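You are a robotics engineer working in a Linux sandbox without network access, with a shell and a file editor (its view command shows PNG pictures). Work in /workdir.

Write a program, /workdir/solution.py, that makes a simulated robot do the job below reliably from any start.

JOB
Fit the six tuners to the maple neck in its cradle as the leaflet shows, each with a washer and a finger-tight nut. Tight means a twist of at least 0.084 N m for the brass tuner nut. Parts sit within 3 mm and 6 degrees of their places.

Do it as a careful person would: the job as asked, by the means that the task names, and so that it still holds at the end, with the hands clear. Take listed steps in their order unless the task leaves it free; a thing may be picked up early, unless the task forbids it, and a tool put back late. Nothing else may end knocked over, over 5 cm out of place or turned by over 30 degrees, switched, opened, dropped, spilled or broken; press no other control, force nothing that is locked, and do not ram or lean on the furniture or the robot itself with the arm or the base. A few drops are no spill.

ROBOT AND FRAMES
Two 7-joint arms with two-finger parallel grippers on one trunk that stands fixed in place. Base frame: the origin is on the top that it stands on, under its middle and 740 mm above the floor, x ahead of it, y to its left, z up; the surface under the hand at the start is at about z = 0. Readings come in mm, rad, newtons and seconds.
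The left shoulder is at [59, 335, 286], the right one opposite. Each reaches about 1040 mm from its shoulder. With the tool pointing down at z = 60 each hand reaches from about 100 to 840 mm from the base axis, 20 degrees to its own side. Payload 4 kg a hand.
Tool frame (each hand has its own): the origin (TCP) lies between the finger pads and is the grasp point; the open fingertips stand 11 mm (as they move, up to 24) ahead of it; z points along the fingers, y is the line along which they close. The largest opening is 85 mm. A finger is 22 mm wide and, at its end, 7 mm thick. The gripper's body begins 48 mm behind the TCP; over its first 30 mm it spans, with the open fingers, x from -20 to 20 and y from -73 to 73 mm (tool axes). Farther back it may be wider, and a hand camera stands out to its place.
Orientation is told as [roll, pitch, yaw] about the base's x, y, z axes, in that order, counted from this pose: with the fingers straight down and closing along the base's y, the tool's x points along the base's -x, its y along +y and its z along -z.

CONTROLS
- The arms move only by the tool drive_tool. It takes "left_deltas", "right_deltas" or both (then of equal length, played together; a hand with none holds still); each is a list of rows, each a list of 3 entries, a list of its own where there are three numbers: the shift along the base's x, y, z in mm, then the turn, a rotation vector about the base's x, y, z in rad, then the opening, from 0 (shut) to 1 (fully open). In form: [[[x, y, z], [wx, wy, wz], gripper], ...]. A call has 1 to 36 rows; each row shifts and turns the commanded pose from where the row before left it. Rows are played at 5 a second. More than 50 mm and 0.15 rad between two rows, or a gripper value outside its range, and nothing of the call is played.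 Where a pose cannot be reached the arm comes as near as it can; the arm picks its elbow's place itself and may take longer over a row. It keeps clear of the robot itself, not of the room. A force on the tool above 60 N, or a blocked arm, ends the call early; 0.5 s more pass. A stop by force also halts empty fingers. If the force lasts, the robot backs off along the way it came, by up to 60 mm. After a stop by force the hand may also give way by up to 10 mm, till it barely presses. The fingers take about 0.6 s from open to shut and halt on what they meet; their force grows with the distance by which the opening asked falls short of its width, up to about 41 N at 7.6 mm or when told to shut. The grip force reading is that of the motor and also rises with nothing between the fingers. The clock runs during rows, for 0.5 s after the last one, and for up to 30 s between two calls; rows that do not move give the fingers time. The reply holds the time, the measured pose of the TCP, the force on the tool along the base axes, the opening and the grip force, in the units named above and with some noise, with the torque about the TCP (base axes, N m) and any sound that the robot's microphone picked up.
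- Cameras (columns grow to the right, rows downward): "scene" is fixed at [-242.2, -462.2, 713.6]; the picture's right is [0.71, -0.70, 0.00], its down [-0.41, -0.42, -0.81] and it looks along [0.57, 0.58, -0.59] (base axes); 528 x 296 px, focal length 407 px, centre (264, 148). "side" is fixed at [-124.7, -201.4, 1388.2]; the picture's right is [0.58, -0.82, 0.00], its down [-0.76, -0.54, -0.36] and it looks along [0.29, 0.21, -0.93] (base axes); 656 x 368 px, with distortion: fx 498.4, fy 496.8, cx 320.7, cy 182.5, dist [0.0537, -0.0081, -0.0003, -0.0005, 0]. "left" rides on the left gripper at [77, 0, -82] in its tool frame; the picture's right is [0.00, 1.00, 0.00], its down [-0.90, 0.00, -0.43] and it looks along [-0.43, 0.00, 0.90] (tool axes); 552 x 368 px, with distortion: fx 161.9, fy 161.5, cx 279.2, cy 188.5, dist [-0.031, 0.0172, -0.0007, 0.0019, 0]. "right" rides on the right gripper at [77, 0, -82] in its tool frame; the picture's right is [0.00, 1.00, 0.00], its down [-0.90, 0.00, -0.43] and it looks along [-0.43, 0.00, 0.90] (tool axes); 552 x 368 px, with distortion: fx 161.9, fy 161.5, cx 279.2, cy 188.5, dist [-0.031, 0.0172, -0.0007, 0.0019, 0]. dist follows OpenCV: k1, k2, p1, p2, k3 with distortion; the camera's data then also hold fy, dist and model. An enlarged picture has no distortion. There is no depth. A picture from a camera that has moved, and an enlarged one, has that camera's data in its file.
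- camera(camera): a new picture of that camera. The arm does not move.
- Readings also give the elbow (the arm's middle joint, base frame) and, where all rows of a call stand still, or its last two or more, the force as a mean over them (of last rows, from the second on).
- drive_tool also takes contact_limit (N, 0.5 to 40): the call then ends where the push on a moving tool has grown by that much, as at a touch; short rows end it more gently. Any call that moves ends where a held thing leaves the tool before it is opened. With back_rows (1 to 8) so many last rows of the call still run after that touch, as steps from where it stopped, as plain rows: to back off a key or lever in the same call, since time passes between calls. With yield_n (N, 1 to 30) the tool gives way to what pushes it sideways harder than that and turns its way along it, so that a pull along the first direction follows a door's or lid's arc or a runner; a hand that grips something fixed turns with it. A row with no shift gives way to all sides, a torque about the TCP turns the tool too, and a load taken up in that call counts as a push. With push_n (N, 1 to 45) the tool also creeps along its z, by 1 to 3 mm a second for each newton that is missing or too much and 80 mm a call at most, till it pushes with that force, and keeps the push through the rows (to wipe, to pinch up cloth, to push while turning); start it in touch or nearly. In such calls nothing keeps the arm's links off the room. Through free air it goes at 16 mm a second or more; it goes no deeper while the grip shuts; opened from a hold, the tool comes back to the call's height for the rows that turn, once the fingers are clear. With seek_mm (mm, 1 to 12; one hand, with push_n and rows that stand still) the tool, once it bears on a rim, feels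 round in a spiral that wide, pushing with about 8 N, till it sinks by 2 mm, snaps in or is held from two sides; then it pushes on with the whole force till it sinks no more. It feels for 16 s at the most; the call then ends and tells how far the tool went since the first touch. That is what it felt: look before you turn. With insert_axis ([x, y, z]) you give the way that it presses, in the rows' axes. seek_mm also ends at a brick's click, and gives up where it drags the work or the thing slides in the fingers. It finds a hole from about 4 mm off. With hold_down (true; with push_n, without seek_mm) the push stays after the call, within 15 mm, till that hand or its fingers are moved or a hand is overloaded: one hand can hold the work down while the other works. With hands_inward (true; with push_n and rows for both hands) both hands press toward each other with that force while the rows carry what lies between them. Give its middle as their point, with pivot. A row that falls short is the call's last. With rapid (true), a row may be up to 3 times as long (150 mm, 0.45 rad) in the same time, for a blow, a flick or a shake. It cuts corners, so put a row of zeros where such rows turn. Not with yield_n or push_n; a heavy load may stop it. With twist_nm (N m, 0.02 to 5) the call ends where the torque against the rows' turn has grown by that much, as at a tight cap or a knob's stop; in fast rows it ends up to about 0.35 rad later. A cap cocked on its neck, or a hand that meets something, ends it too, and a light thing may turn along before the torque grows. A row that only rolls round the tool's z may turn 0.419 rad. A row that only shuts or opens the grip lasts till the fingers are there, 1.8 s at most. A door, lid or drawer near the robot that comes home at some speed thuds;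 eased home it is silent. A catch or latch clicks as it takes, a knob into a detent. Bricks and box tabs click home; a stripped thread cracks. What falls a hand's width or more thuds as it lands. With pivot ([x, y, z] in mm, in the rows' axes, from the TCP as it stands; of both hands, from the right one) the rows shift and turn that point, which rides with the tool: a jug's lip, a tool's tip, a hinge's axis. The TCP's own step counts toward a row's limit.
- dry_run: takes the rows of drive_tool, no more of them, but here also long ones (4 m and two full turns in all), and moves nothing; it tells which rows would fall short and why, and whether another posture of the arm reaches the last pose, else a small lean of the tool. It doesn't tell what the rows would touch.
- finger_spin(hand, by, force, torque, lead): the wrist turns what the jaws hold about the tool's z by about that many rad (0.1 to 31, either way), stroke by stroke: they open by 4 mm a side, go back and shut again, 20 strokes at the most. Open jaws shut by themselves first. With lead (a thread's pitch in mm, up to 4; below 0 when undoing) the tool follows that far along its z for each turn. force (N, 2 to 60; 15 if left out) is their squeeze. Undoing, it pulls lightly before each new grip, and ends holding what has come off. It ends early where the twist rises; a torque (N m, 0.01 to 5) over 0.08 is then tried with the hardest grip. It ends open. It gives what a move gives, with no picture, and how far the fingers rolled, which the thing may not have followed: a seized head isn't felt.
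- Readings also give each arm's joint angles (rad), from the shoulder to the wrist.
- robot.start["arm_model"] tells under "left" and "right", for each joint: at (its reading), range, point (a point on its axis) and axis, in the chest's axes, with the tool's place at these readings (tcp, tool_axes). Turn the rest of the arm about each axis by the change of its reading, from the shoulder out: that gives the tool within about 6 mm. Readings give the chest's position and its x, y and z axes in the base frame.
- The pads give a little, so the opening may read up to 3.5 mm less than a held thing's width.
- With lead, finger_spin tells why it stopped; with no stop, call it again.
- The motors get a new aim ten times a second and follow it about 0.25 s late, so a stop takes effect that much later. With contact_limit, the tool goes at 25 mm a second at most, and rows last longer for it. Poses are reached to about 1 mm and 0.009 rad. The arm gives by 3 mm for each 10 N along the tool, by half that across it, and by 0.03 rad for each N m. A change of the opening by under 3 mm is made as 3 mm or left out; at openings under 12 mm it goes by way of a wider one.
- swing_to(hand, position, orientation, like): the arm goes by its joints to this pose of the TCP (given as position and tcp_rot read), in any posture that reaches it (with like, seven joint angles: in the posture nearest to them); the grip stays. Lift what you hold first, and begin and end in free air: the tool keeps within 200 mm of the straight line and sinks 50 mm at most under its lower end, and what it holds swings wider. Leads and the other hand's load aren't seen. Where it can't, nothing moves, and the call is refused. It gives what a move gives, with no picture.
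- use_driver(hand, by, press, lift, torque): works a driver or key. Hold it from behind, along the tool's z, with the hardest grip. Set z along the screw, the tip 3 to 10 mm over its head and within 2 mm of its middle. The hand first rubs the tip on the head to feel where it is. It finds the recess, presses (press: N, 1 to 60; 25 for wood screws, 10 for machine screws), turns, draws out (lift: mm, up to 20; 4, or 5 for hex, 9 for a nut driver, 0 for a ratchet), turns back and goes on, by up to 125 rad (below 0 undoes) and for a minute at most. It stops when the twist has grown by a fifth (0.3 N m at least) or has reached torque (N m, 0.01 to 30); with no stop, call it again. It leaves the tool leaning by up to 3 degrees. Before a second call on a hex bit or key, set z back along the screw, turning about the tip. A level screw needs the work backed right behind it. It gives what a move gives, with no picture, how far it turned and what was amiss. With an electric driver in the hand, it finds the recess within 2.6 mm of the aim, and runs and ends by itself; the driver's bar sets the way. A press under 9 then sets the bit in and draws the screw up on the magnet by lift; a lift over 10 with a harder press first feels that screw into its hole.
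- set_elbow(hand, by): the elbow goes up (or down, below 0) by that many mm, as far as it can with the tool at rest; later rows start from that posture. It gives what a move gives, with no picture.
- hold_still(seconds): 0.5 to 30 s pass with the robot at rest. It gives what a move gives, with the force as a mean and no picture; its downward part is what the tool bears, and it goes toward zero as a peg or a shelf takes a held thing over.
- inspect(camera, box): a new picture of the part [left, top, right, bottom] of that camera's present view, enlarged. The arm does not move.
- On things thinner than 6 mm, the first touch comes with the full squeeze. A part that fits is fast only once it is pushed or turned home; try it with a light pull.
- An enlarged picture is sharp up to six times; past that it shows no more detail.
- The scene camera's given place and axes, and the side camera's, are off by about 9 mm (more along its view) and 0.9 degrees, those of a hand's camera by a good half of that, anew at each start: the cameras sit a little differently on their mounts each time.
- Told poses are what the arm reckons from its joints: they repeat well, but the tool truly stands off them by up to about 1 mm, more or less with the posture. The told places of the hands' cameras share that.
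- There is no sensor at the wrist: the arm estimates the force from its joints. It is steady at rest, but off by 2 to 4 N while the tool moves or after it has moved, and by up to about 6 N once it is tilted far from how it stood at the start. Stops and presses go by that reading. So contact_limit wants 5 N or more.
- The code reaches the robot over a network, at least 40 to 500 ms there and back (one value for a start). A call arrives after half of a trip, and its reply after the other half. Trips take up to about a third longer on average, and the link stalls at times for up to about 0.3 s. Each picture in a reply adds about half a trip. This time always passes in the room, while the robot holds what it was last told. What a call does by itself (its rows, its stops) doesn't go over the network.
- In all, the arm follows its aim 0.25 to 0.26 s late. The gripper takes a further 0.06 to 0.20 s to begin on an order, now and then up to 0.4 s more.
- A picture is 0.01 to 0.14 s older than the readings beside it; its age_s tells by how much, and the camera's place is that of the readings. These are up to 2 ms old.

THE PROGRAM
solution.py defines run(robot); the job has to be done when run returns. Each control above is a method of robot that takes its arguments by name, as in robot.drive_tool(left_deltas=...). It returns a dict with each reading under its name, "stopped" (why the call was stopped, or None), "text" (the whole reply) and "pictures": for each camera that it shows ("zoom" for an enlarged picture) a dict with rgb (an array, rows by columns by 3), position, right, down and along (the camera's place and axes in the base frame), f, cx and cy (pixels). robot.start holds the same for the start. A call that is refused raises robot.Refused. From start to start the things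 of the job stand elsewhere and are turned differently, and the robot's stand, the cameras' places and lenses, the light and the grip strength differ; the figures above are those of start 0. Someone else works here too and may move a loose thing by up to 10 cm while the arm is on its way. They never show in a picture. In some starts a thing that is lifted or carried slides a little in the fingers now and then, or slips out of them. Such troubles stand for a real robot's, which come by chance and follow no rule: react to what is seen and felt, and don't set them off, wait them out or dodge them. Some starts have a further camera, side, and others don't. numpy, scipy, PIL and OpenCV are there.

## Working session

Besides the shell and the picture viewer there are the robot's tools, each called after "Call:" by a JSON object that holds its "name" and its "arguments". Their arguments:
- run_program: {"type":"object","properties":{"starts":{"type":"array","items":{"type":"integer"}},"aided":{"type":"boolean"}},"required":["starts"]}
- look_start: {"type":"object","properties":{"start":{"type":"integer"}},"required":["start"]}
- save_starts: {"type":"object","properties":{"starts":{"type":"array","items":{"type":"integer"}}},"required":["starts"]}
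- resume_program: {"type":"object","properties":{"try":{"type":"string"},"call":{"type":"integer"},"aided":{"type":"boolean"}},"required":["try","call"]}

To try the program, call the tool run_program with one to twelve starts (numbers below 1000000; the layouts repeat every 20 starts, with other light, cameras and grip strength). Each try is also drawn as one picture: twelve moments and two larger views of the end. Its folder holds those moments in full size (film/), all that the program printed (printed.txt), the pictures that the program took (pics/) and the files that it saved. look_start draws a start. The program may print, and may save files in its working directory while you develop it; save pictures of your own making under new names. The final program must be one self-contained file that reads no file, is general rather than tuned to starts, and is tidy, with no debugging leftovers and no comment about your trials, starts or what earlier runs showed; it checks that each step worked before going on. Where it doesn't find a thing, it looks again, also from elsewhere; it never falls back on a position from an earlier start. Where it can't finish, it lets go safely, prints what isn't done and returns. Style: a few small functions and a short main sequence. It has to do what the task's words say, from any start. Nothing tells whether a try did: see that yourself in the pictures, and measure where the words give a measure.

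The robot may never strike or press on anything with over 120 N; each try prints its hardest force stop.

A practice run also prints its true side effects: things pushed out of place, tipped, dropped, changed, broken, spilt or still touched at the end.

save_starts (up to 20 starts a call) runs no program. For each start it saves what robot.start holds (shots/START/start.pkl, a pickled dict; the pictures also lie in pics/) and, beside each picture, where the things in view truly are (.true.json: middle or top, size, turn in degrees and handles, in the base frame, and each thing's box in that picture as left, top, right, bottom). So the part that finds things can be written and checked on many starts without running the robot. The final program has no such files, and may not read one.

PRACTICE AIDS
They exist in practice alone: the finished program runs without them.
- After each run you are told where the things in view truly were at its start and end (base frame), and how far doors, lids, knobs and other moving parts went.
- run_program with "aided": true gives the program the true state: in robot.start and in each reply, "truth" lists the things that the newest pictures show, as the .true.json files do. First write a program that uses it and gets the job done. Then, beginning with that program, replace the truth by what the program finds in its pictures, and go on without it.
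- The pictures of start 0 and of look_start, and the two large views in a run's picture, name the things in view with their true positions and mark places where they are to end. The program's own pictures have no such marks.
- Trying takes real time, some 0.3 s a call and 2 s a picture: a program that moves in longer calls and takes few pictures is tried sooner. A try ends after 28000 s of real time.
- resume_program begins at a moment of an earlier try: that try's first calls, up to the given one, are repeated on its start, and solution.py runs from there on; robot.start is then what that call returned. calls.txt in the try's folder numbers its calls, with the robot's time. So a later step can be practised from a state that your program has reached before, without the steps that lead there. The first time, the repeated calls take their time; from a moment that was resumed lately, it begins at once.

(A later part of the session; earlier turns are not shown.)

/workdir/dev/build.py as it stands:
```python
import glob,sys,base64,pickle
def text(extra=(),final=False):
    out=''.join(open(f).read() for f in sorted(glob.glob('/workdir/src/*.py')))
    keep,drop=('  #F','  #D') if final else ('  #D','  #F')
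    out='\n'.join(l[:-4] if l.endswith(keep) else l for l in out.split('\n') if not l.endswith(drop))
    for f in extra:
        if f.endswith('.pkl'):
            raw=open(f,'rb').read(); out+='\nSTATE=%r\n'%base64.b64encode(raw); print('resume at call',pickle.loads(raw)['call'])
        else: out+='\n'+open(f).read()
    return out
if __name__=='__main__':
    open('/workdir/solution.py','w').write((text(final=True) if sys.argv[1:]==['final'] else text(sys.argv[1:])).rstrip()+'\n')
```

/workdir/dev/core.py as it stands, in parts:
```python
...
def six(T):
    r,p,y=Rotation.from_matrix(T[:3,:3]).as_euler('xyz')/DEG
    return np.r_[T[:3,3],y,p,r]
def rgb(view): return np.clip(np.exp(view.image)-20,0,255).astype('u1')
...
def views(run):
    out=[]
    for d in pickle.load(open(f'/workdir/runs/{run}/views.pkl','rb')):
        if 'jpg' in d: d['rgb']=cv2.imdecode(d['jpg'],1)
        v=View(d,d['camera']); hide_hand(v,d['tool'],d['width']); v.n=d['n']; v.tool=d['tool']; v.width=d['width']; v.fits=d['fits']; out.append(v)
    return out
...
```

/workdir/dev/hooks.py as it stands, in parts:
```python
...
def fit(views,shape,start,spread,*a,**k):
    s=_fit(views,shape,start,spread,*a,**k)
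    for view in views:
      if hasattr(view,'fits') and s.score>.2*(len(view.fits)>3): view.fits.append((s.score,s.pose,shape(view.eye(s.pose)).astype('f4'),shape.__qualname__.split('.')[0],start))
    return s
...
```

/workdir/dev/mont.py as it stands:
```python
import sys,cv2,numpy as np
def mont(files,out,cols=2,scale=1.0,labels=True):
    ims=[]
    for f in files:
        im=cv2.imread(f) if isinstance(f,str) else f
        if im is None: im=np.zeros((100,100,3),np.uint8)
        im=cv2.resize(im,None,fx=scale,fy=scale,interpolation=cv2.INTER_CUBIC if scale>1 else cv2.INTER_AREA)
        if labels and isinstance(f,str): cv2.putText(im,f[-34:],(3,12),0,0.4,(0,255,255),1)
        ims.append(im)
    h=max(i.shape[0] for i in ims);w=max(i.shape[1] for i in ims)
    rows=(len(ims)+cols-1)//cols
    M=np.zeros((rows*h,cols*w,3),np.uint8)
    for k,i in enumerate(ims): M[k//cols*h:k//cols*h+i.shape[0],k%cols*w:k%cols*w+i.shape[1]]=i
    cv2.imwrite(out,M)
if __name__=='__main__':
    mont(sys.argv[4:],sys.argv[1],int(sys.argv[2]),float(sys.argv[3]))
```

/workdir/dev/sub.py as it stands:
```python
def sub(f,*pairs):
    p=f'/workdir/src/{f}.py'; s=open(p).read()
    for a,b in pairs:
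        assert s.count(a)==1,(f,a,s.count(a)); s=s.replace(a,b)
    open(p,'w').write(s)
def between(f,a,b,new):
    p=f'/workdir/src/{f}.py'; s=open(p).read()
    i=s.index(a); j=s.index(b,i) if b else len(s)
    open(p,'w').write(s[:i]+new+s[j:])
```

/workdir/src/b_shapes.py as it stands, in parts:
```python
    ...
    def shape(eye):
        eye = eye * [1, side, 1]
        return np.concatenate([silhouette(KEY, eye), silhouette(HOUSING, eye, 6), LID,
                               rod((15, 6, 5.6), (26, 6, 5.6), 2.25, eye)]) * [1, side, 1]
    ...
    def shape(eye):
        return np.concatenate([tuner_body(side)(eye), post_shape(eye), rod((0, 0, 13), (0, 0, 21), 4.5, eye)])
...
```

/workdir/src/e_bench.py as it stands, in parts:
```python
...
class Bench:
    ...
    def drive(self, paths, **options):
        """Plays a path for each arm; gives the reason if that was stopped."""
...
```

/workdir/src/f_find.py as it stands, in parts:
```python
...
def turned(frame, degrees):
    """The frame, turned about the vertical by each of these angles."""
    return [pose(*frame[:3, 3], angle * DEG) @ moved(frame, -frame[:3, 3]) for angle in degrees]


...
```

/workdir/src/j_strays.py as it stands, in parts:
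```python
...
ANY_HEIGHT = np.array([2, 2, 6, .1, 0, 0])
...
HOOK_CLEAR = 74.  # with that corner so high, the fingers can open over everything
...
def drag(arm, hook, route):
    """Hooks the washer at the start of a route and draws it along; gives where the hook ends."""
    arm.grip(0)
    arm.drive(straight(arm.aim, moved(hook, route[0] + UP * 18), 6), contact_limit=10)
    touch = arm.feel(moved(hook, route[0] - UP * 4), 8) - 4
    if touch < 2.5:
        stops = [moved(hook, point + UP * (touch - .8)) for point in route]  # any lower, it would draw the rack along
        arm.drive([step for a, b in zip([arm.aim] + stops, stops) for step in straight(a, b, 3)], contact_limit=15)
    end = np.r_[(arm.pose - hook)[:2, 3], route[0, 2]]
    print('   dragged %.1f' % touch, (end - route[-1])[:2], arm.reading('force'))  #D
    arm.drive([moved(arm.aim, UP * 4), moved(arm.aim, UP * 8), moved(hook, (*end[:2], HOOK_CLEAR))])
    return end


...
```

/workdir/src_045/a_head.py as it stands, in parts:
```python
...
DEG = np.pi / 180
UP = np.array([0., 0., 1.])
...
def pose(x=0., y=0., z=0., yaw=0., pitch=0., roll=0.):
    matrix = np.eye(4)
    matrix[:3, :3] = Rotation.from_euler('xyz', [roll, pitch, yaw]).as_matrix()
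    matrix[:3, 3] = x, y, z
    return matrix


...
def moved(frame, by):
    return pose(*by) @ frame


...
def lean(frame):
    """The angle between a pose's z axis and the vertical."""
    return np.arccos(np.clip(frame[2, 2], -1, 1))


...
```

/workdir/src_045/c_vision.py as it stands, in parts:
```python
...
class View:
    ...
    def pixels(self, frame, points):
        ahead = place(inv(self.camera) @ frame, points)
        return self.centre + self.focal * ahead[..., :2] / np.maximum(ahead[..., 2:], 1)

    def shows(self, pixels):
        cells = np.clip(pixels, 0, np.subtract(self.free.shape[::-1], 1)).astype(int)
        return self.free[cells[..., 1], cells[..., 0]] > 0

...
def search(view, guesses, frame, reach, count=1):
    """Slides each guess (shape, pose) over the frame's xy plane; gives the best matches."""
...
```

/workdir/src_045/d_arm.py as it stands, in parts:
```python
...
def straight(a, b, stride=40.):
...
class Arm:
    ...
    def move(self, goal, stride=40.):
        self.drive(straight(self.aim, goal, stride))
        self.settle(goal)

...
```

```bash
cd /workdir && python3 - <<'E'
import sys; sys.path.insert(0,'dev')
from sub import *
sub('j_strays',("    arm.drive([moved(arm.aim, UP * 4), moved(arm.aim, UP * 8), moved(hook, (*end[:2], HOOK_CLEAR))])\n",
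"    arm.drive(straight(arm.aim, moved(arm.aim, UP * 8), 5))\n    arm.move(moved(hook, (*end[:2], HOOK_CLEAR)))\n"))
E
for s in 1 6 8 10; do echo == $s; grep -A400 "dropped on" runs/047_start$s/log.txt | grep -v "neck 0\|on post 0\.[012]\|^    \[\|^#\|UNW" | head -24 | cut -c1-150; done
```

```text
== 1
Setback: dropped on purpose at [ 31. -80.  92.].
   again 0.88 0.86 [302.81 267.72  21.6   -0.7    0.     0.  ]
   peg 0.31 [-1.33  0.42]
   peg 0.86 [ 0.1 -0.2]
   peg 0.85 [ 0.13 -0.05]
   peg 0.91 [ 0.12 -0.04]
   peg 0.88 [-0.04  0.13]
   peg 0.91 [-0.04  0.11]
saved lost246 call 247
   hunt 0.91 [208.39 490.89  40.45  49.88   0.     0.  ]
   hunt 0.79 [209.68 490.05  28.15  39.02   0.     0.  ]
Setback: a part is lost.
Traceback (most recent call last): | run | run | succeeds | succeeds | fit_washers | fit_rings | succeeds | RuntimeError: enough
== 6
Setback: dropped on purpose at [  88. -339.   92.].
   again 0.93 0.92 [360.99  74.09  21.6    2.02   0.     0.  ]
   peg 0.25 [-0.5   1.74]
   peg 0.78 [-0.56  0.33]
   peg 0.85 [-0.28  0.12]
   peg 0.88 [-0.31  0.33]
   peg 0.91 [-0.28  0.38]
   peg 0.92 [-0.38  0.54]
saved lost247 call 248
Setback: a part is lost.
Traceback (most recent call last): | run | run | succeeds | succeeds | fit_washers | fit_rings | succeeds | RuntimeError: enough
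== 8
Setback: dropped on purpose at [  94. -368.   92.].
   again 0.90 0.84 [324.37  26.36  21.6   -2.     0.     0.  ]
   peg 0.39 [ 1.7  -0.02]
   peg 0.91 [-0.13 -0.36]
   peg 0.88 [-0.17 -0.5 ]
   peg 0.90 [-0.1  -0.44]
   peg 0.92 [-0.19 -0.47]
   peg 0.93 [-0.17 -0.45]
saved lost290 call 291
Setback: a part is lost.
Traceback (most recent call last): | run | run | succeeds | succeeds | fit_washers | fit_rings | succeeds | RuntimeError: enough
== 10
Setback: dropped on purpose at [  91. -247.   92.].
   again 0.87 0.89 [260.33 372.94  21.6   -0.55   0.     0.  ]
   peg 0.26 [-0.67 -2.46]
   peg 0.82 [-0.47 -0.23]
   peg 0.73 [-0.74  0.04]
   peg 0.82 [-0.52 -0.03]
   peg 0.82 [-0.45  0.18]
   peg 0.85 [-0.47  0.37]
saved lost291 call 292
Setback: a part is lost.
Traceback (most recent call last): | run | run | succeeds | succeeds | fit_washers | fit_rings | succeeds | RuntimeError: enough
```

```bash
cd /workdir && for s in 13 4; do echo == $s; grep -A900 "dropped on" runs/047_start$s/log.txt | grep -v "neck 0\|on post 0\.[012]\|^    \[\|^#\|UNW\|peg 0.[89]" | sed 's/  */ /g' | cut -c1-110 | awk '{printf "%s | ", $0} END{print ""}' | cut -c1-5000; done; cat dev/show.py | cut -c1-200; cat dev/core.py | cut -c1-200
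```

```text
== 13
Setback: dropped on purpose at [ 48. -86. 92.]. |  again 0.92 0.90 [265.87 301.6 21.6 1.31 0. 0. ] |  peg 0.26 [-0.29 -1.7 ] | saved lost318 call 319 |  hunt 0.88 [226.42 486.81 2.07 19.38 0. 0. ] 0.80 [227.12 486.48 1.82 10.02 0. 0. ] | stray [ 70. -109.] [227.12 486.48 1.82] [([227.0, 487.0, 1.0], 0)] |  table 0.73 [-173.11 1031.14 0. -45. 0. 0. ] |  hook left [120. 14. 25.] 20 20 [294.89 590.48 0. ] |  flat 0.85 [1.01 0.81 1.6 ] |  dragged -0.3 [-0.01 0.4 ] [-0.1, -1.4, 3.6] | Setback: the robot refused a call (row 3 steps farther than a row can; nothing moved). |  again 0.92 0.89 [265.93 301.87 21.6 1.31 0. 0. ] |  peg 0.23 [-0.6 -1.59] | saved lost384 call 385 |  hunt 0.89 [297.72 592.45 4.26 0.16 0. 0. ] 0.82 [297.93 591.87 2.47 10.58 0. 0. ] | stray [140. -3.] [297.93 591.87 2.47] [([298.0, 592.0, 1.0], 0)] |  hook left [165. 14. 25.] 20 20 [274.89 703.87 0. ] |  flat 0.86 [-0.11 -0.04 1.6 ] |  dragged 0.3 [0.5 0.73] [0.1, -0.6, 3.5] | Setback: the robot refused a call (row 3 steps farther than a row can; nothing moved). |  again 0.92 0.89 [265.99 301.81 21.6 1.26 0. 0. ] |  peg 0.24 [-0.52 -1.66] | saved lost438 call 439 |  hunt 0.89 [276.88 707.6 4.29 -0.17 0. 0. ] 0.82 [276.97 707.35 2.87 9.65 0. 0. ] | stray [119. 112.] [276.97 707.35 2.87] [([277.0, 707.0, 1.0], 0)] |  hook left [-165. 14. 25.] 20 20 [202.89 791.35 0. ] |  flat 0.83 [-0.16 -0.27 1.6 ] |  dragged 0.4 [ 0.25 -0.17] [0.5, -2.0, 3.7] | Setback: the robot refused a call (row 3 steps farther than a row can; nothing moved). |  again 0.92 0.89 [266.01 302.17 21.6 1.33 0. 0. ] |  peg 0.24 [-0.55 -1.23] | saved lost487 call 488 |  hunt 0.85 [202.35 794.5 10.29 9.8 0. 0. ] 0.74 [202.67 794.55 2.55 1.42 0. 0. ] | stray [ 45. 199.] [202.67 794.55 2.55] [([202.0, 794.0, 1.0], 0)] |  hook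 left [-150. 14. 25.] 20 20 [ 50.89 870.55 0. ] |  flat 0.83 [-0.28 -0.13 1.6 ] |  dragged 0.2 [-2.58 -2.36] [-1.1, -0.9, 3.9] | Setback: the robot refused a call (row 3 steps farther than a row can; nothing moved). |  again 0.91 0.90 [265.81 302.01 21.6 1.25 0. 0. ] |  peg 0.23 [-1.38 -0.54] | saved lost538 call 539 |  hunt 0.85 [ 48.31 871.43 10.98 29.77 0. 0. ] 0.76 [ 48.64 871.08 2.92 19.43 0. 0. ] | stray [-109. 276.] [ 48.64 871.08 2.92] [([48.0, 870.0, 1.0], 0)] |  hook left [-105. 14. 25.] 20 20 [-89.11 947.08 0. ] |  flat 0.80 [ 0.1 -0.69 1.6 ] |  dragged 0.3 [-2.59 -1.98] [-0.6, -2.1, 4.5] | Setback: the robot refused a call (row 3 steps farther than a row can; nothing moved). |  again 0.91 0.90 [265.61 301.78 21.6 1.25 0. 0. ] |  peg 0.24 [-0.11 -1.54] | saved lost593 call 594 |  hunt 0.89 [-94.68 946.42 4.39 30.25 0. 0. ] 0.80 [-94.55 946.09 2.55 9.67 0. 0. ] | stray [-253. 350.] [-94.55 946.09 2.55] [([-95.0, 945.0, 1.0], 0)] |  hook left [150. 14. -25.] 18 18 [-161.11 1022.09 0. ] |  flat 0.86 [ 0.29 -0.59 1.6 ] |  dragged 0.5 [-1.08 -0.88] [-0.9, -3.2, 3.3] | Setback: the robot refused a call (row 3 steps farther than a row can; nothing moved). |  again 0.92 0.92 [267.05 301.53 21.6 1.26 0. 0. ] |  peg 0.24 [-1.39 -1.61] | saved lost654 call 655 |  hunt 0.67 [274.96 404.87 0.35 50.12 0. 0. ] |  hunt 0.66 [277.23 316.31 0.06 29.55 0. 0. ] |  hunt 0.65 [275.95 360.58 -0.8 49.47 0. 0. ] | Setback: a part is lost. | Traceback (most recent call last): | run | run | succeeds | succeeds | fit_washers | fit_rings | succeeds | Ru | 
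== 4
Setback: dropped on purpose at [ 110. -237. 92.]. |  again 0.90 0.90 [314.84 277.03 21.6 0.69 0. 0. ] |  peg 0.28 [0.1 2.62] | saved lost218 call 219 |  hunt 0.88 [317.44 354.92 16.05 40.19 0. 0. ] 0.78 [317.35 354.25 14.86 7.09 0. 0. ] | stray [ 110. -241.] [317.35 354.25 14.86] [([317.0, 355.0, 13.0], 0)] |  hook right [-75. 14. 14.] 8 8 [307.84 391.59 11.6 ] |  flat 0.90 [-0.1 0.51 1.6 ] |  dragged 0.6 [ 0.79 -0. ] [2.4, 0.6, 5.6] | Setback: the robot refused a call (row 3 steps farther than a row can; nothing moved). |  again 0.91 0.90 [314.88 277.11 21.6 0.65 0. 0. ] |  peg 0.23 [-2.07 0.5 ] | saved lost273 call 274 |  hunt 0.87 [307.08 387.61 17.13 9.58 0. 0. ] 0.74 [306.56 386.9 14.69 28.68 0. 0. ] | stray [ 99. -208.] [306.56 386.9 14.69] [([306.0, 388.0, 13.0], 0)] |  hook right [-90. 14. 14.] 6 6 [287.96 391.69 11.6 ] |  flat 0.86 [-0.29 0.54 1.6 ] |  dragged 0.9 [ 0.83 -0.24] [2.9, 0.9, 3.8] | Setback: the robot refused a call (row 3 steps farther than a row can; nothing moved). |  again 0.91 0.89 [314.17 277.5 21.6 0.88 0. 0. ] |  peg 0.24 [-1.74 0.53] | saved lost333 call 334 |  hunt 0.74 [284.68 389.3 17.49 9.75 0. 0. ] 0.61 [283.97 389.19 14.78 18.06 0. 0. ] | stray [ 77. -206.] [283.97 389.19 14.78] [([291.0, 377.0, 21.0], 0), ([284.0, 390.0, 13.0], 0)] |  hook right [-165. 14. -14.] 2 2 [274.76 401.91 11.6 ] |  flat 0.58 [ 4.05 -12.25 1.6 ] |  corner 0.92 inside 27.5 aside -8.1 [-0.58 -0.66 0. 0.1 0. 0. ] |  dragged 11.0 [ 7.11 -16.26] [0.2, 0.2, 3.3] |  flat 0.55 [-0.65 -0.55 1.6 ] |  corner 0.95 inside 26.5 aside -7.8 [-0.55 -0.43 0. -0.04 0. 0. ] |  dragged 10.1 [ 7.75 -17.62] [0.3, 3.6, 2.6] |  flat 0.57 [ 0.78 -1.49 1.6 ] |  corner 0.96 inside 26.3 aside -7.6 [-0.24 -0.62 0. -0.01 0. 0. ] |  dragged 10.0 [ 9.05 -19.87] [-0.6, 2.4, 3.0] |  flat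 0.57 [ 0.35 -0.34 1.6 ] |  corner 0.94 inside 26.4 aside -7.8 [ 0.32 -0.87 0. 0.11 0. 0. ] |  dragged 9.8 [ 9.36 -19.04] [0.5, 2.8, 2.4] |  flat 0.54 [-0.32 -1.04 1.6 ] |  corner 0.94 inside 26.4 aside -7.9 [ 0.63 -1.14 0. 0.06 0. 0. ] |  dragged 8.8 [ 8.42 -19.27] [-0.9, 1.2, 3.5] |  flat 0.32 [-3.45 7.31 1.6 ] |  corner 0.95 inside 16.1 aside -3.2 [ 2.57 -3.15 0. 0.19 0. 0. ] |  dragged 6.6 [ 5.76 -8.38] [-0.6, 2.9, 3.1] |  flat 0.34 [-0.8 -3.72 1.6 ] |  corner 0.95 inside 16.5 aside -4.0 [ 4.24 -4.34 0. 0.07 0. 0. ] |  dragged 5.3 [ 3.9 -9.77] [-0.8, 2.8, 3.7] | Setback: a washer does not get to a corner. |  again 0.91 0.89 [315.67 270.57 21.6 1.05 0. 0. ] |  peg 0.21 [-0.16 2.62] |  peg 0.37 [-1.51 -0.18] | saved lost431 call 432 |  hunt 0.59 [287.26 381.76 39.97 -0.26 0. 0. ] |  hunt 0.66 [326.16 251.48 -0.58 48.91 0. 0. ] | Setback: a part is lost. | Traceback (most recent call last): | run | run | succeeds | succeeds | fit_washers | fit_rings | succeeds | Ru | 
from core import *
# show.py RUN cols scale least [call numbers or a-b]
run=sys.argv[1]; sel=set()
for a in sys.argv[5:]:
    sel|=set(range(int(a.split('-')[0]),int(a.split('-')[-1])+1))
mont([overlay(v,float(sys.argv[4]),float(sys.argv[3])) for v in views(run) if not sel or v.n in sel],'/workdir/view/a.png',int(sys.argv[2]),1)
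import sys; sys.path.insert(0,'/workdir/dev')
import build as _b, pickle, json, glob, time
exec(compile(_b.text(),'solution','exec'),globals())
from mont import mont
np.set_printoptions(precision=2,suppress=True,linewidth=170)
def six(T):
    r,p,y=Rotation.from_matrix(T[:3,:3]).as_euler('xyz')/DEG
    return np.r_[T[:3,3],y,p,r]
def rgb(view): return np.clip(np.exp(view.image)-20,0,255).astype('u1')
def draw(view,sights,scale=1.5,text='',gamma=.8):
    im=(255*(rgb(view)[...,::-1]/255)**gamma).astype('u1')
    im=cv2.resize(im,None,fx=scale,fy=scale,interpolation=cv2.INTER_CUBIC)
    for s in sights:
        px=view.pixels(s.pose,s.shape(view.eye(s.pose)))[:,0]
        for u in px:
            if abs(u).max()<3000: cv2.circle(im,tuple(int(a) for a in ((u+.5)*scale-.5)*16),16,(0,0,255),-1,cv2.LINE_AA,4)
        u=px.mean(0)*scale
        if abs(u).max()<3000: cv2.putText(im,'%.2f'%s.score,(int(u[0]),int(u[1])),0,.45,(255,255,0),1)
    cv2.putText(im,text,(3,14),0,.45,(0,255,255),1)
    return im
def views(run):
    out=[]
    for d in pickle.load(open(f'/workdir/runs/{run}/views.pkl','rb')):
        if 'jpg' in d: d['rgb']=cv2.imdecode(d['jpg'],1)
        v=View(d,d['camera']); hide_hand(v,d['tool'],d['width']); v.n=d['n']; v.tool=d['tool']; v.width=d['width']; v.fits=d['fits']; out.append(v)
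    return out
def overlay(v,least=.3,scale=1.):
    S=[Sighting(s,p,(lambda e:lambda eye:e)(e)) for s,p,e,name,st in v.fits if s>least]
    im=draw(v,S,scale,'#%d'%v.n)
    c=cv2.findContours(cv2.resize(v.free,None,fx=scale,fy=scale,interpolation=0),cv2.RETR_LIST,cv2.CHAIN_APPROX_SIMPLE)[0]; cv2.drawContours(im,c,-1,(255,128,0),1)
    return im
def tsix(T): return six(T@FLIP)
```

```bash
cd /workdir/dev && cat > s47.py <<'E'
from core import *
ims=[]
for run,pt,lo in [('047_start6',(348,6,19),247),('047_start8',(304,-72,19),290),('047_start10',(248,349,19),291),('047_start1',(209,492,40),246),('047_start13',(-164,1017,1),640),('047_start4',(286,383,13),330)]:
    vs=[v for v in views(run) if v.n>=lo-3]
    def size(v):
        px=v.pixels(pose(),np.array([pt],float))
        return (v.shows(px)[0] and 20<px[0,0]<v.free.shape[1]-20 and 20<px[0,1]<v.free.shape[0]-20)*v.focal/norm(v.camera[:3,3]-pt)
    vs=sorted(vs,key=size)[::-1][:4]
    for v in vs:
        px=v.pixels(pose(),np.array([pt],float))[0]; s=v.focal/norm(v.camera[:3,3]-pt)
        k=260/(50*s); M=np.array([[k,0,130-k*px[0]],[0,k,130-k*px[1]]])
        im=cv2.warpAffine(rgb(v)[...,::-1].copy(),M,(260,260),flags=cv2.INTER_CUBIC)
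        cv2.putText(im,'%s #%d %.1f'%(run[-7:],v.n,s),(3,14),0,.45,(0,255,255),1); ims.append(im)
mont(ims,'/workdir/view/a.png',6,1)
E
python3 s47.py; grep -h "washer" ../runs/047_start6/*.txt | tail -3 | cut -c1-200; python3 - <<'E'
import pickle
for s in (6,8,10,1,13,4):
    c=pickle.load(open(f'/workdir/runs/047_start{s}/calls.pkl','rb'))
    last={}
    for x in c:
        d=x if isinstance(x,dict) else x[-1]
        t=d.get('truth') if isinstance(d,dict) else None
        if t:
            w=[(q['centre'],q.get('tilt')) for q in t if 'washer' in q['name'] and 'tuner' in q['name']]
            if w: last=w
            for q in w:
                if q[1] not in (0,None): odd=q
    print(s,odd if 'odd' in dir() else None)
E
```

```text
   washer on post 0.20 [ 0.21  0.19 -0.4  -0.5 ]
Traceback (most recent call last): | run | run | succeeds | succeeds | fit_washers | fit_rings | succeeds | RuntimeError: enough
Traceback (most recent call last): | run | run | succeeds | succeeds | fit_washers | fit_rings | succeeds | Ru
6 ([348.0, 6.0, 19.0], 57)
8 ([304.0, -72.0, 19.0], 69)
10 ([248.0, 349.0, 19.0], 61)
1 ([248.0, 349.0, 19.0], 61)
13 ([248.0, 200.0, 21.0], 1)
4 ([287.0, 380.0, 18.0], 33)
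```

View /workdir/view/a.png

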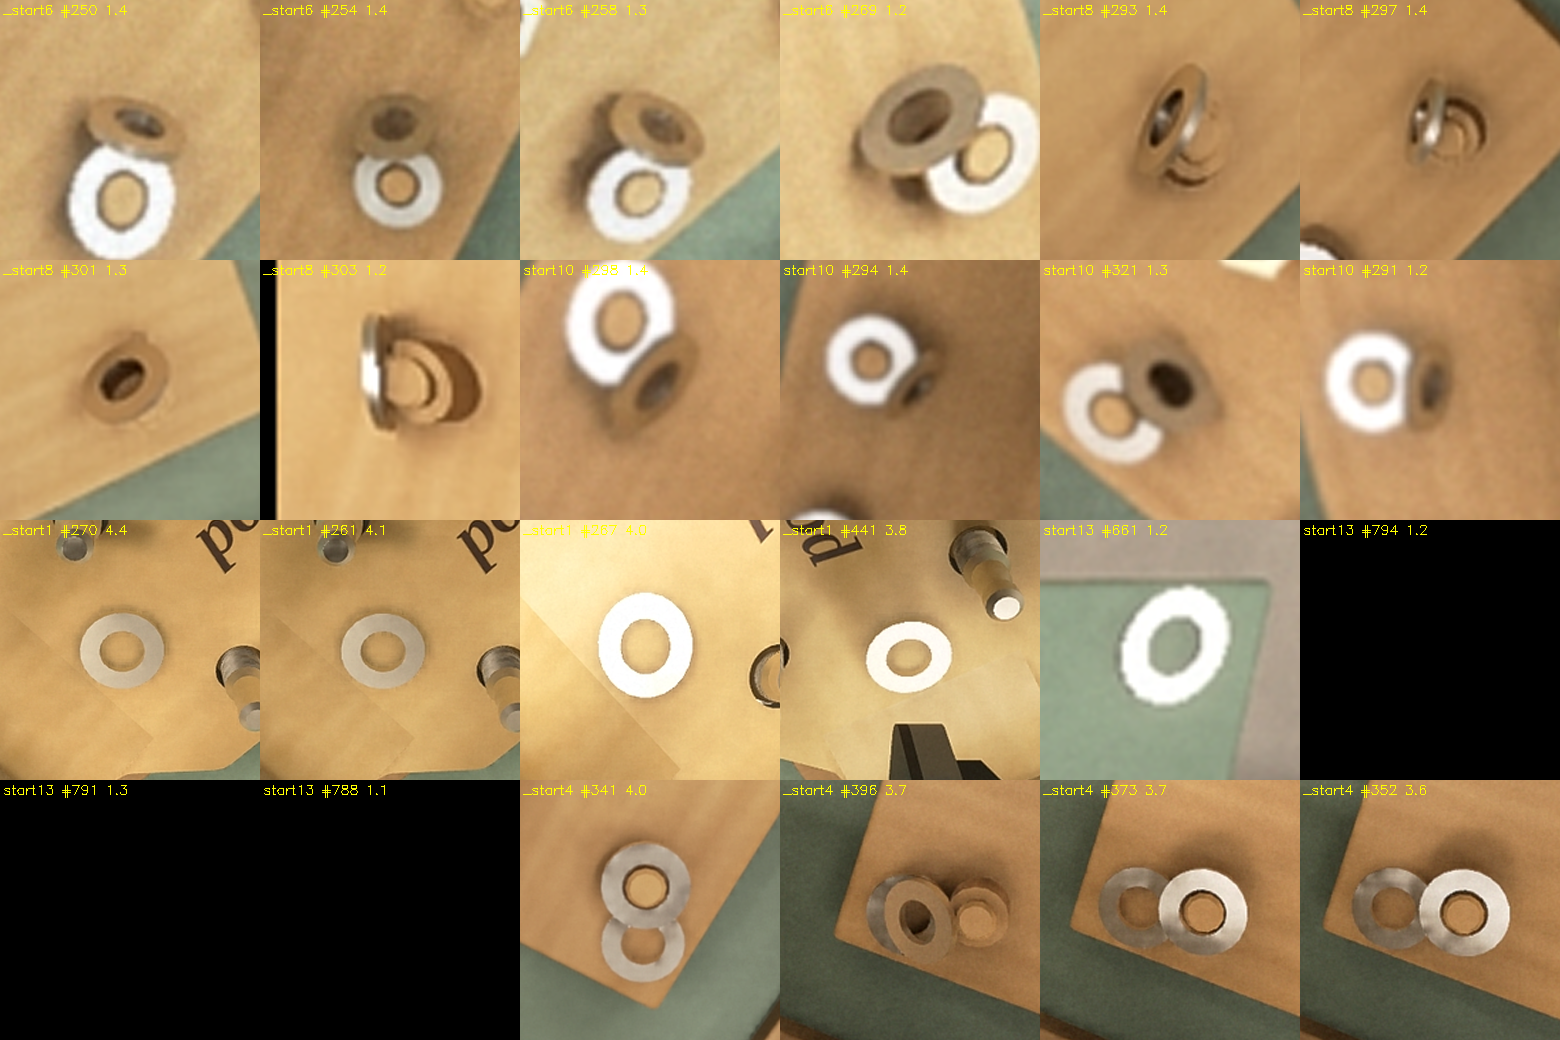

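```bash
cd /workdir/dev && cat off.py | cut -c1-200; cat > t48.py <<'E'
from core import *
# start 1 close views
vs=[v for v in views('047_start1') if 255<v.n<275]
for v in vs:
    f=fit([v],washer_shape,pose(209,492,41.1),ANY_HEIGHT); print(v.n,round(f.score,2),six(f.pose)[:3], [(round(s,2),six(p)[:3]) for s,p,*_ in v.fits if s>.45][:3])
for run,pt,lo in [('047_start6',(348,6,19),247),('047_start8',(304,-72,19),290),('047_start10',(248,349,19),291)]:
    for v in [v for v in views(run) if lo<=v.n<lo+40]:
        px=v.pixels(pose(),np.array([pt],float))
        if not v.shows(px)[0]: continue
        level=pose(*pt[:2],19)
        G=[(washer_shape,g@pose(pitch=t*DEG)) for g in turned(level,range(0,360,15)) for t in (40,65)]
        t0=time.time()
        M=search(v,G,level,95,12)
        F=[fit([v],washer_shape,m.pose,np.array([2,2,2,0,.2,.2])) for m in M]
        print(run[-7:],v.n,' '.join('%s%.2f/%.2f(%d)'%('*' if norm(f.pose[:2,3]-pt[:2])<5 else '',m.score,f.score,lean(f.pose)/DEG) for m,f in zip(M,F)),'%.1fs'%(time.time()-t0))
E
python3 t48.py 2>&1 | cut -c1-260
```

```text
from core import *
import re
class R: start=pickle.load(open('/workdir/shots/0/start.pkl','rb')); Refused=Exception
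Arm.rehearse=lambda self,ways: True
Bench.use=lambda self,arm: arm
def bench_of(f):
    st=pickle.load(open(f,'rb')); b=Bench(R); b.nest,b.neck,b.rack,b.leaflet,b.seated=st['nest'],st['neck'],st['rack'],st['leaflet'],st['seated']
    for a in b.arms: a.aim=a.unpolar(330,a.outward*65*DEG,230)
    return b,st
def truths(run,kind):
    return [(np.array(eval(re.search(r'\[.*?\]',l).group())),int(l.split(']')[1].split()[0])) for l in open(f'/workdir/runs/{run}/log.txt') if l.startswith('TRUTH '+kind)]
RUNS=[f.split('/')[3] for f in sorted(glob.glob('/workdir/runs/034_start*/state_dropped.pkl'))]
258 0.9 [208.19 491.81  41.48] [(np.float64(0.53), array([207.87, 491.79,  41.81]))]
261 0.74 [208.45 490.56  39.45] [(np.float64(0.53), array([207.87, 491.79,  41.81]))]
264 0.76 [207.41 491.51  40.79] [(np.float64(0.53), array([207.87, 491.79,  41.81]))]
267 0.86 [207.99 491.78  41.94] [(np.float64(0.52), array([207.77, 491.82,  41.54]))]
270 0.72 [208.24 490.5   39.6 ] [(np.float64(0.52), array([207.77, 491.82,  41.54]))]
273 0.76 [207.31 491.48  40.41] [(np.float64(0.52), array([207.77, 491.82,  41.54]))]
_start6 247 0.84/0.85(17) 0.82/0.85(22) 0.80/0.72(28) 0.71/0.60(46) 0.70/0.53(57) 0.69/0.62(39) 0.62/0.50(43) 0.51/0.82(78) 0.49/0.82(73) 0.48/0.79(83) 0.47/0.81(69) *0.45/0.73(59) 0.1s
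_start6 250 0.85/0.84(19) 0.84/0.90(14) 0.82/0.73(26) 0.68/0.57(28) 0.68/0.56(31) 0.58/0.53(40) 0.49/0.84(85) 0.48/0.84(74) 0.47/0.84(79) *0.46/0.72(58) 0.45/0.81(69) 0.43/0.28(71) 0.1s
_start6 254 0.82/0.88(46) 0.71/0.79(40) 0.68/0.61(31) 0.63/0.62(52) 0.60/0.81(73) 0.59/0.56(58) 0.56/0.85(78) 0.54/0.49(83) 0.53/0.50(84) *0.50/0.48(38) 0.50/0.83(83) 0.48/0.39(74) 0.1s
_start6 258 0.83/0.60(63) 0.83/0.60(63) 0.82/0.70(72) 0.82/0.81(74) 0.82/0.62(63) 0.82/0.60(70) 0.82/0.68(72) 0.82/0.65(71) 0.82/0.51(68) 0.82/0.63(63) 0.82/0.64(71) 0.82/0.76(57) 0.1s
_start6 260 0.81/0.64(64) 0.81/0.66(65) 0.81/0.58(64) 0.80/0.69(67) 0.79/0.53(62) 0.72/0.68(73) 0.72/0.74(73) 0.70/0.70(72) 0.68/0.65(62) 0.68/0.65(72) 0.68/0.67(73) 0.67/0.51(72) 0.1s
_start6 269 0.85/0.66(70) 0.85/0.67(71) 0.85/0.67(70) 0.85/0.65(70) 0.85/0.70(71) 0.84/0.68(70) 0.84/0.67(71) 0.84/0.66(70) 0.84/0.72(72) 0.84/0.66(70) 0.75/0.51(57) 0.73/0.60(59) 0.1s
_start8 290 0.83/0.83(21) 0.83/0.86(28) 0.73/0.60(41) 0.68/0.60(47) 0.66/0.54(58) 0.56/0.79(68) 0.52/0.80(72) *0.49/0.69(73) 0.48/0.61(67) 0.46/0.60(67) 0.46/0.60(67) 0.42/0.82(69) 0.1s
_start8 293 0.87/0.86(20) 0.84/0.90(17) 0.68/0.58(44) 0.67/0.50(50) 0.65/0.63(31) 0.45/0.80(83) 0.40/0.82(77) *0.38/0.58(73) 0.37/0.29(66) 0.37/0.30(65) 0.37/0.26(66) 0.36/0.34(71) 0.1s
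_start8 297 0.87/0.87(46) 0.83/0.79(57) 0.64/0.89(78) 0.64/0.51(71) 0.62/0.92(78) 0.60/0.87(74) 0.59/0.57(64) 0.58/0.84(78) 0.54/0.50(44) 0.54/0.87(70) 0.51/0.48(77) 0.48/0.38(75) 0.1s
_start8 301 0.89/0.63(61) 0.89/0.65(59) 0.89/0.71(58) 0.89/0.64(62) 0.89/0.66(60) 0.89/0.69(59) 0.88/0.64(61) 0.88/0.58(74) 0.88/0.69(77) 0.88/0.71(76) 0.88/0.70(73) 0.88/0.59(71) 0.1s
_start8 303 0.79/0.64(64) 0.79/0.69(65) 0.78/0.59(63) 0.78/0.55(61) 0.75/0.59(72) 0.74/0.57(73) 0.65/0.89(66) 0.64/0.93(70) 0.64/0.90(70) 0.63/0.90(79) 0.63/0.89(71) 0.63/0.92(79) 0.1s
start10 291 0.84/0.79(20) 0.82/0.82(30) 0.81/0.81(18) 0.78/0.72(55) 0.77/0.67(30) 0.76/0.65(42) 0.76/0.73(31) 0.74/0.65(24) 0.73/0.67(33) *0.57/0.67(64) 0.47/0.23(78) 0.42/0.41(57) 0.1s
start10 294 0.90/0.80(14) 0.88/0.82(21) 0.87/0.78(39) 0.84/0.69(29) 0.72/0.61(48) 0.71/0.61(40) 0.71/0.61(47) 0.66/0.80(69) 0.65/0.80(63) 0.63/0.79(75) 0.61/0.80(73) 0.48/0.40(46) 0.1s
start10 298 0.84/0.77(20) 0.84/0.79(37) 0.78/0.72(31) 0.72/0.47(39) 0.72/0.61(37) 0.69/0.55(48) 0.59/0.45(51) *0.54/0.66(63) 0.53/0.83(82) 0.49/0.79(88) 0.48/0.81(76) 0.41/0.31(63) 0.1s
start10 310 0.85/0.45(67) 0.85/0.72(74) 0.85/0.43(67) 0.85/0.77(74) 0.85/0.70(74) 0.85/0.44(67) 0.85/0.76(74) 0.85/0.78(74) 0.85/0.46(67) 0.85/0.44(67) 0.85/0.75(74) 0.71/0.57(73) 0.1s
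start10 321 0.84/0.78(36) 0.81/0.69(39) 0.79/0.78(56) 0.79/0.77(63) 0.79/0.77(63) 0.79/0.71(64) 0.79/0.71(63) 0.78/0.51(68) 0.78/0.52(68) 0.78/0.55(67) 0.78/0.53(67) 0.78/0.52(68) 0.1s
```

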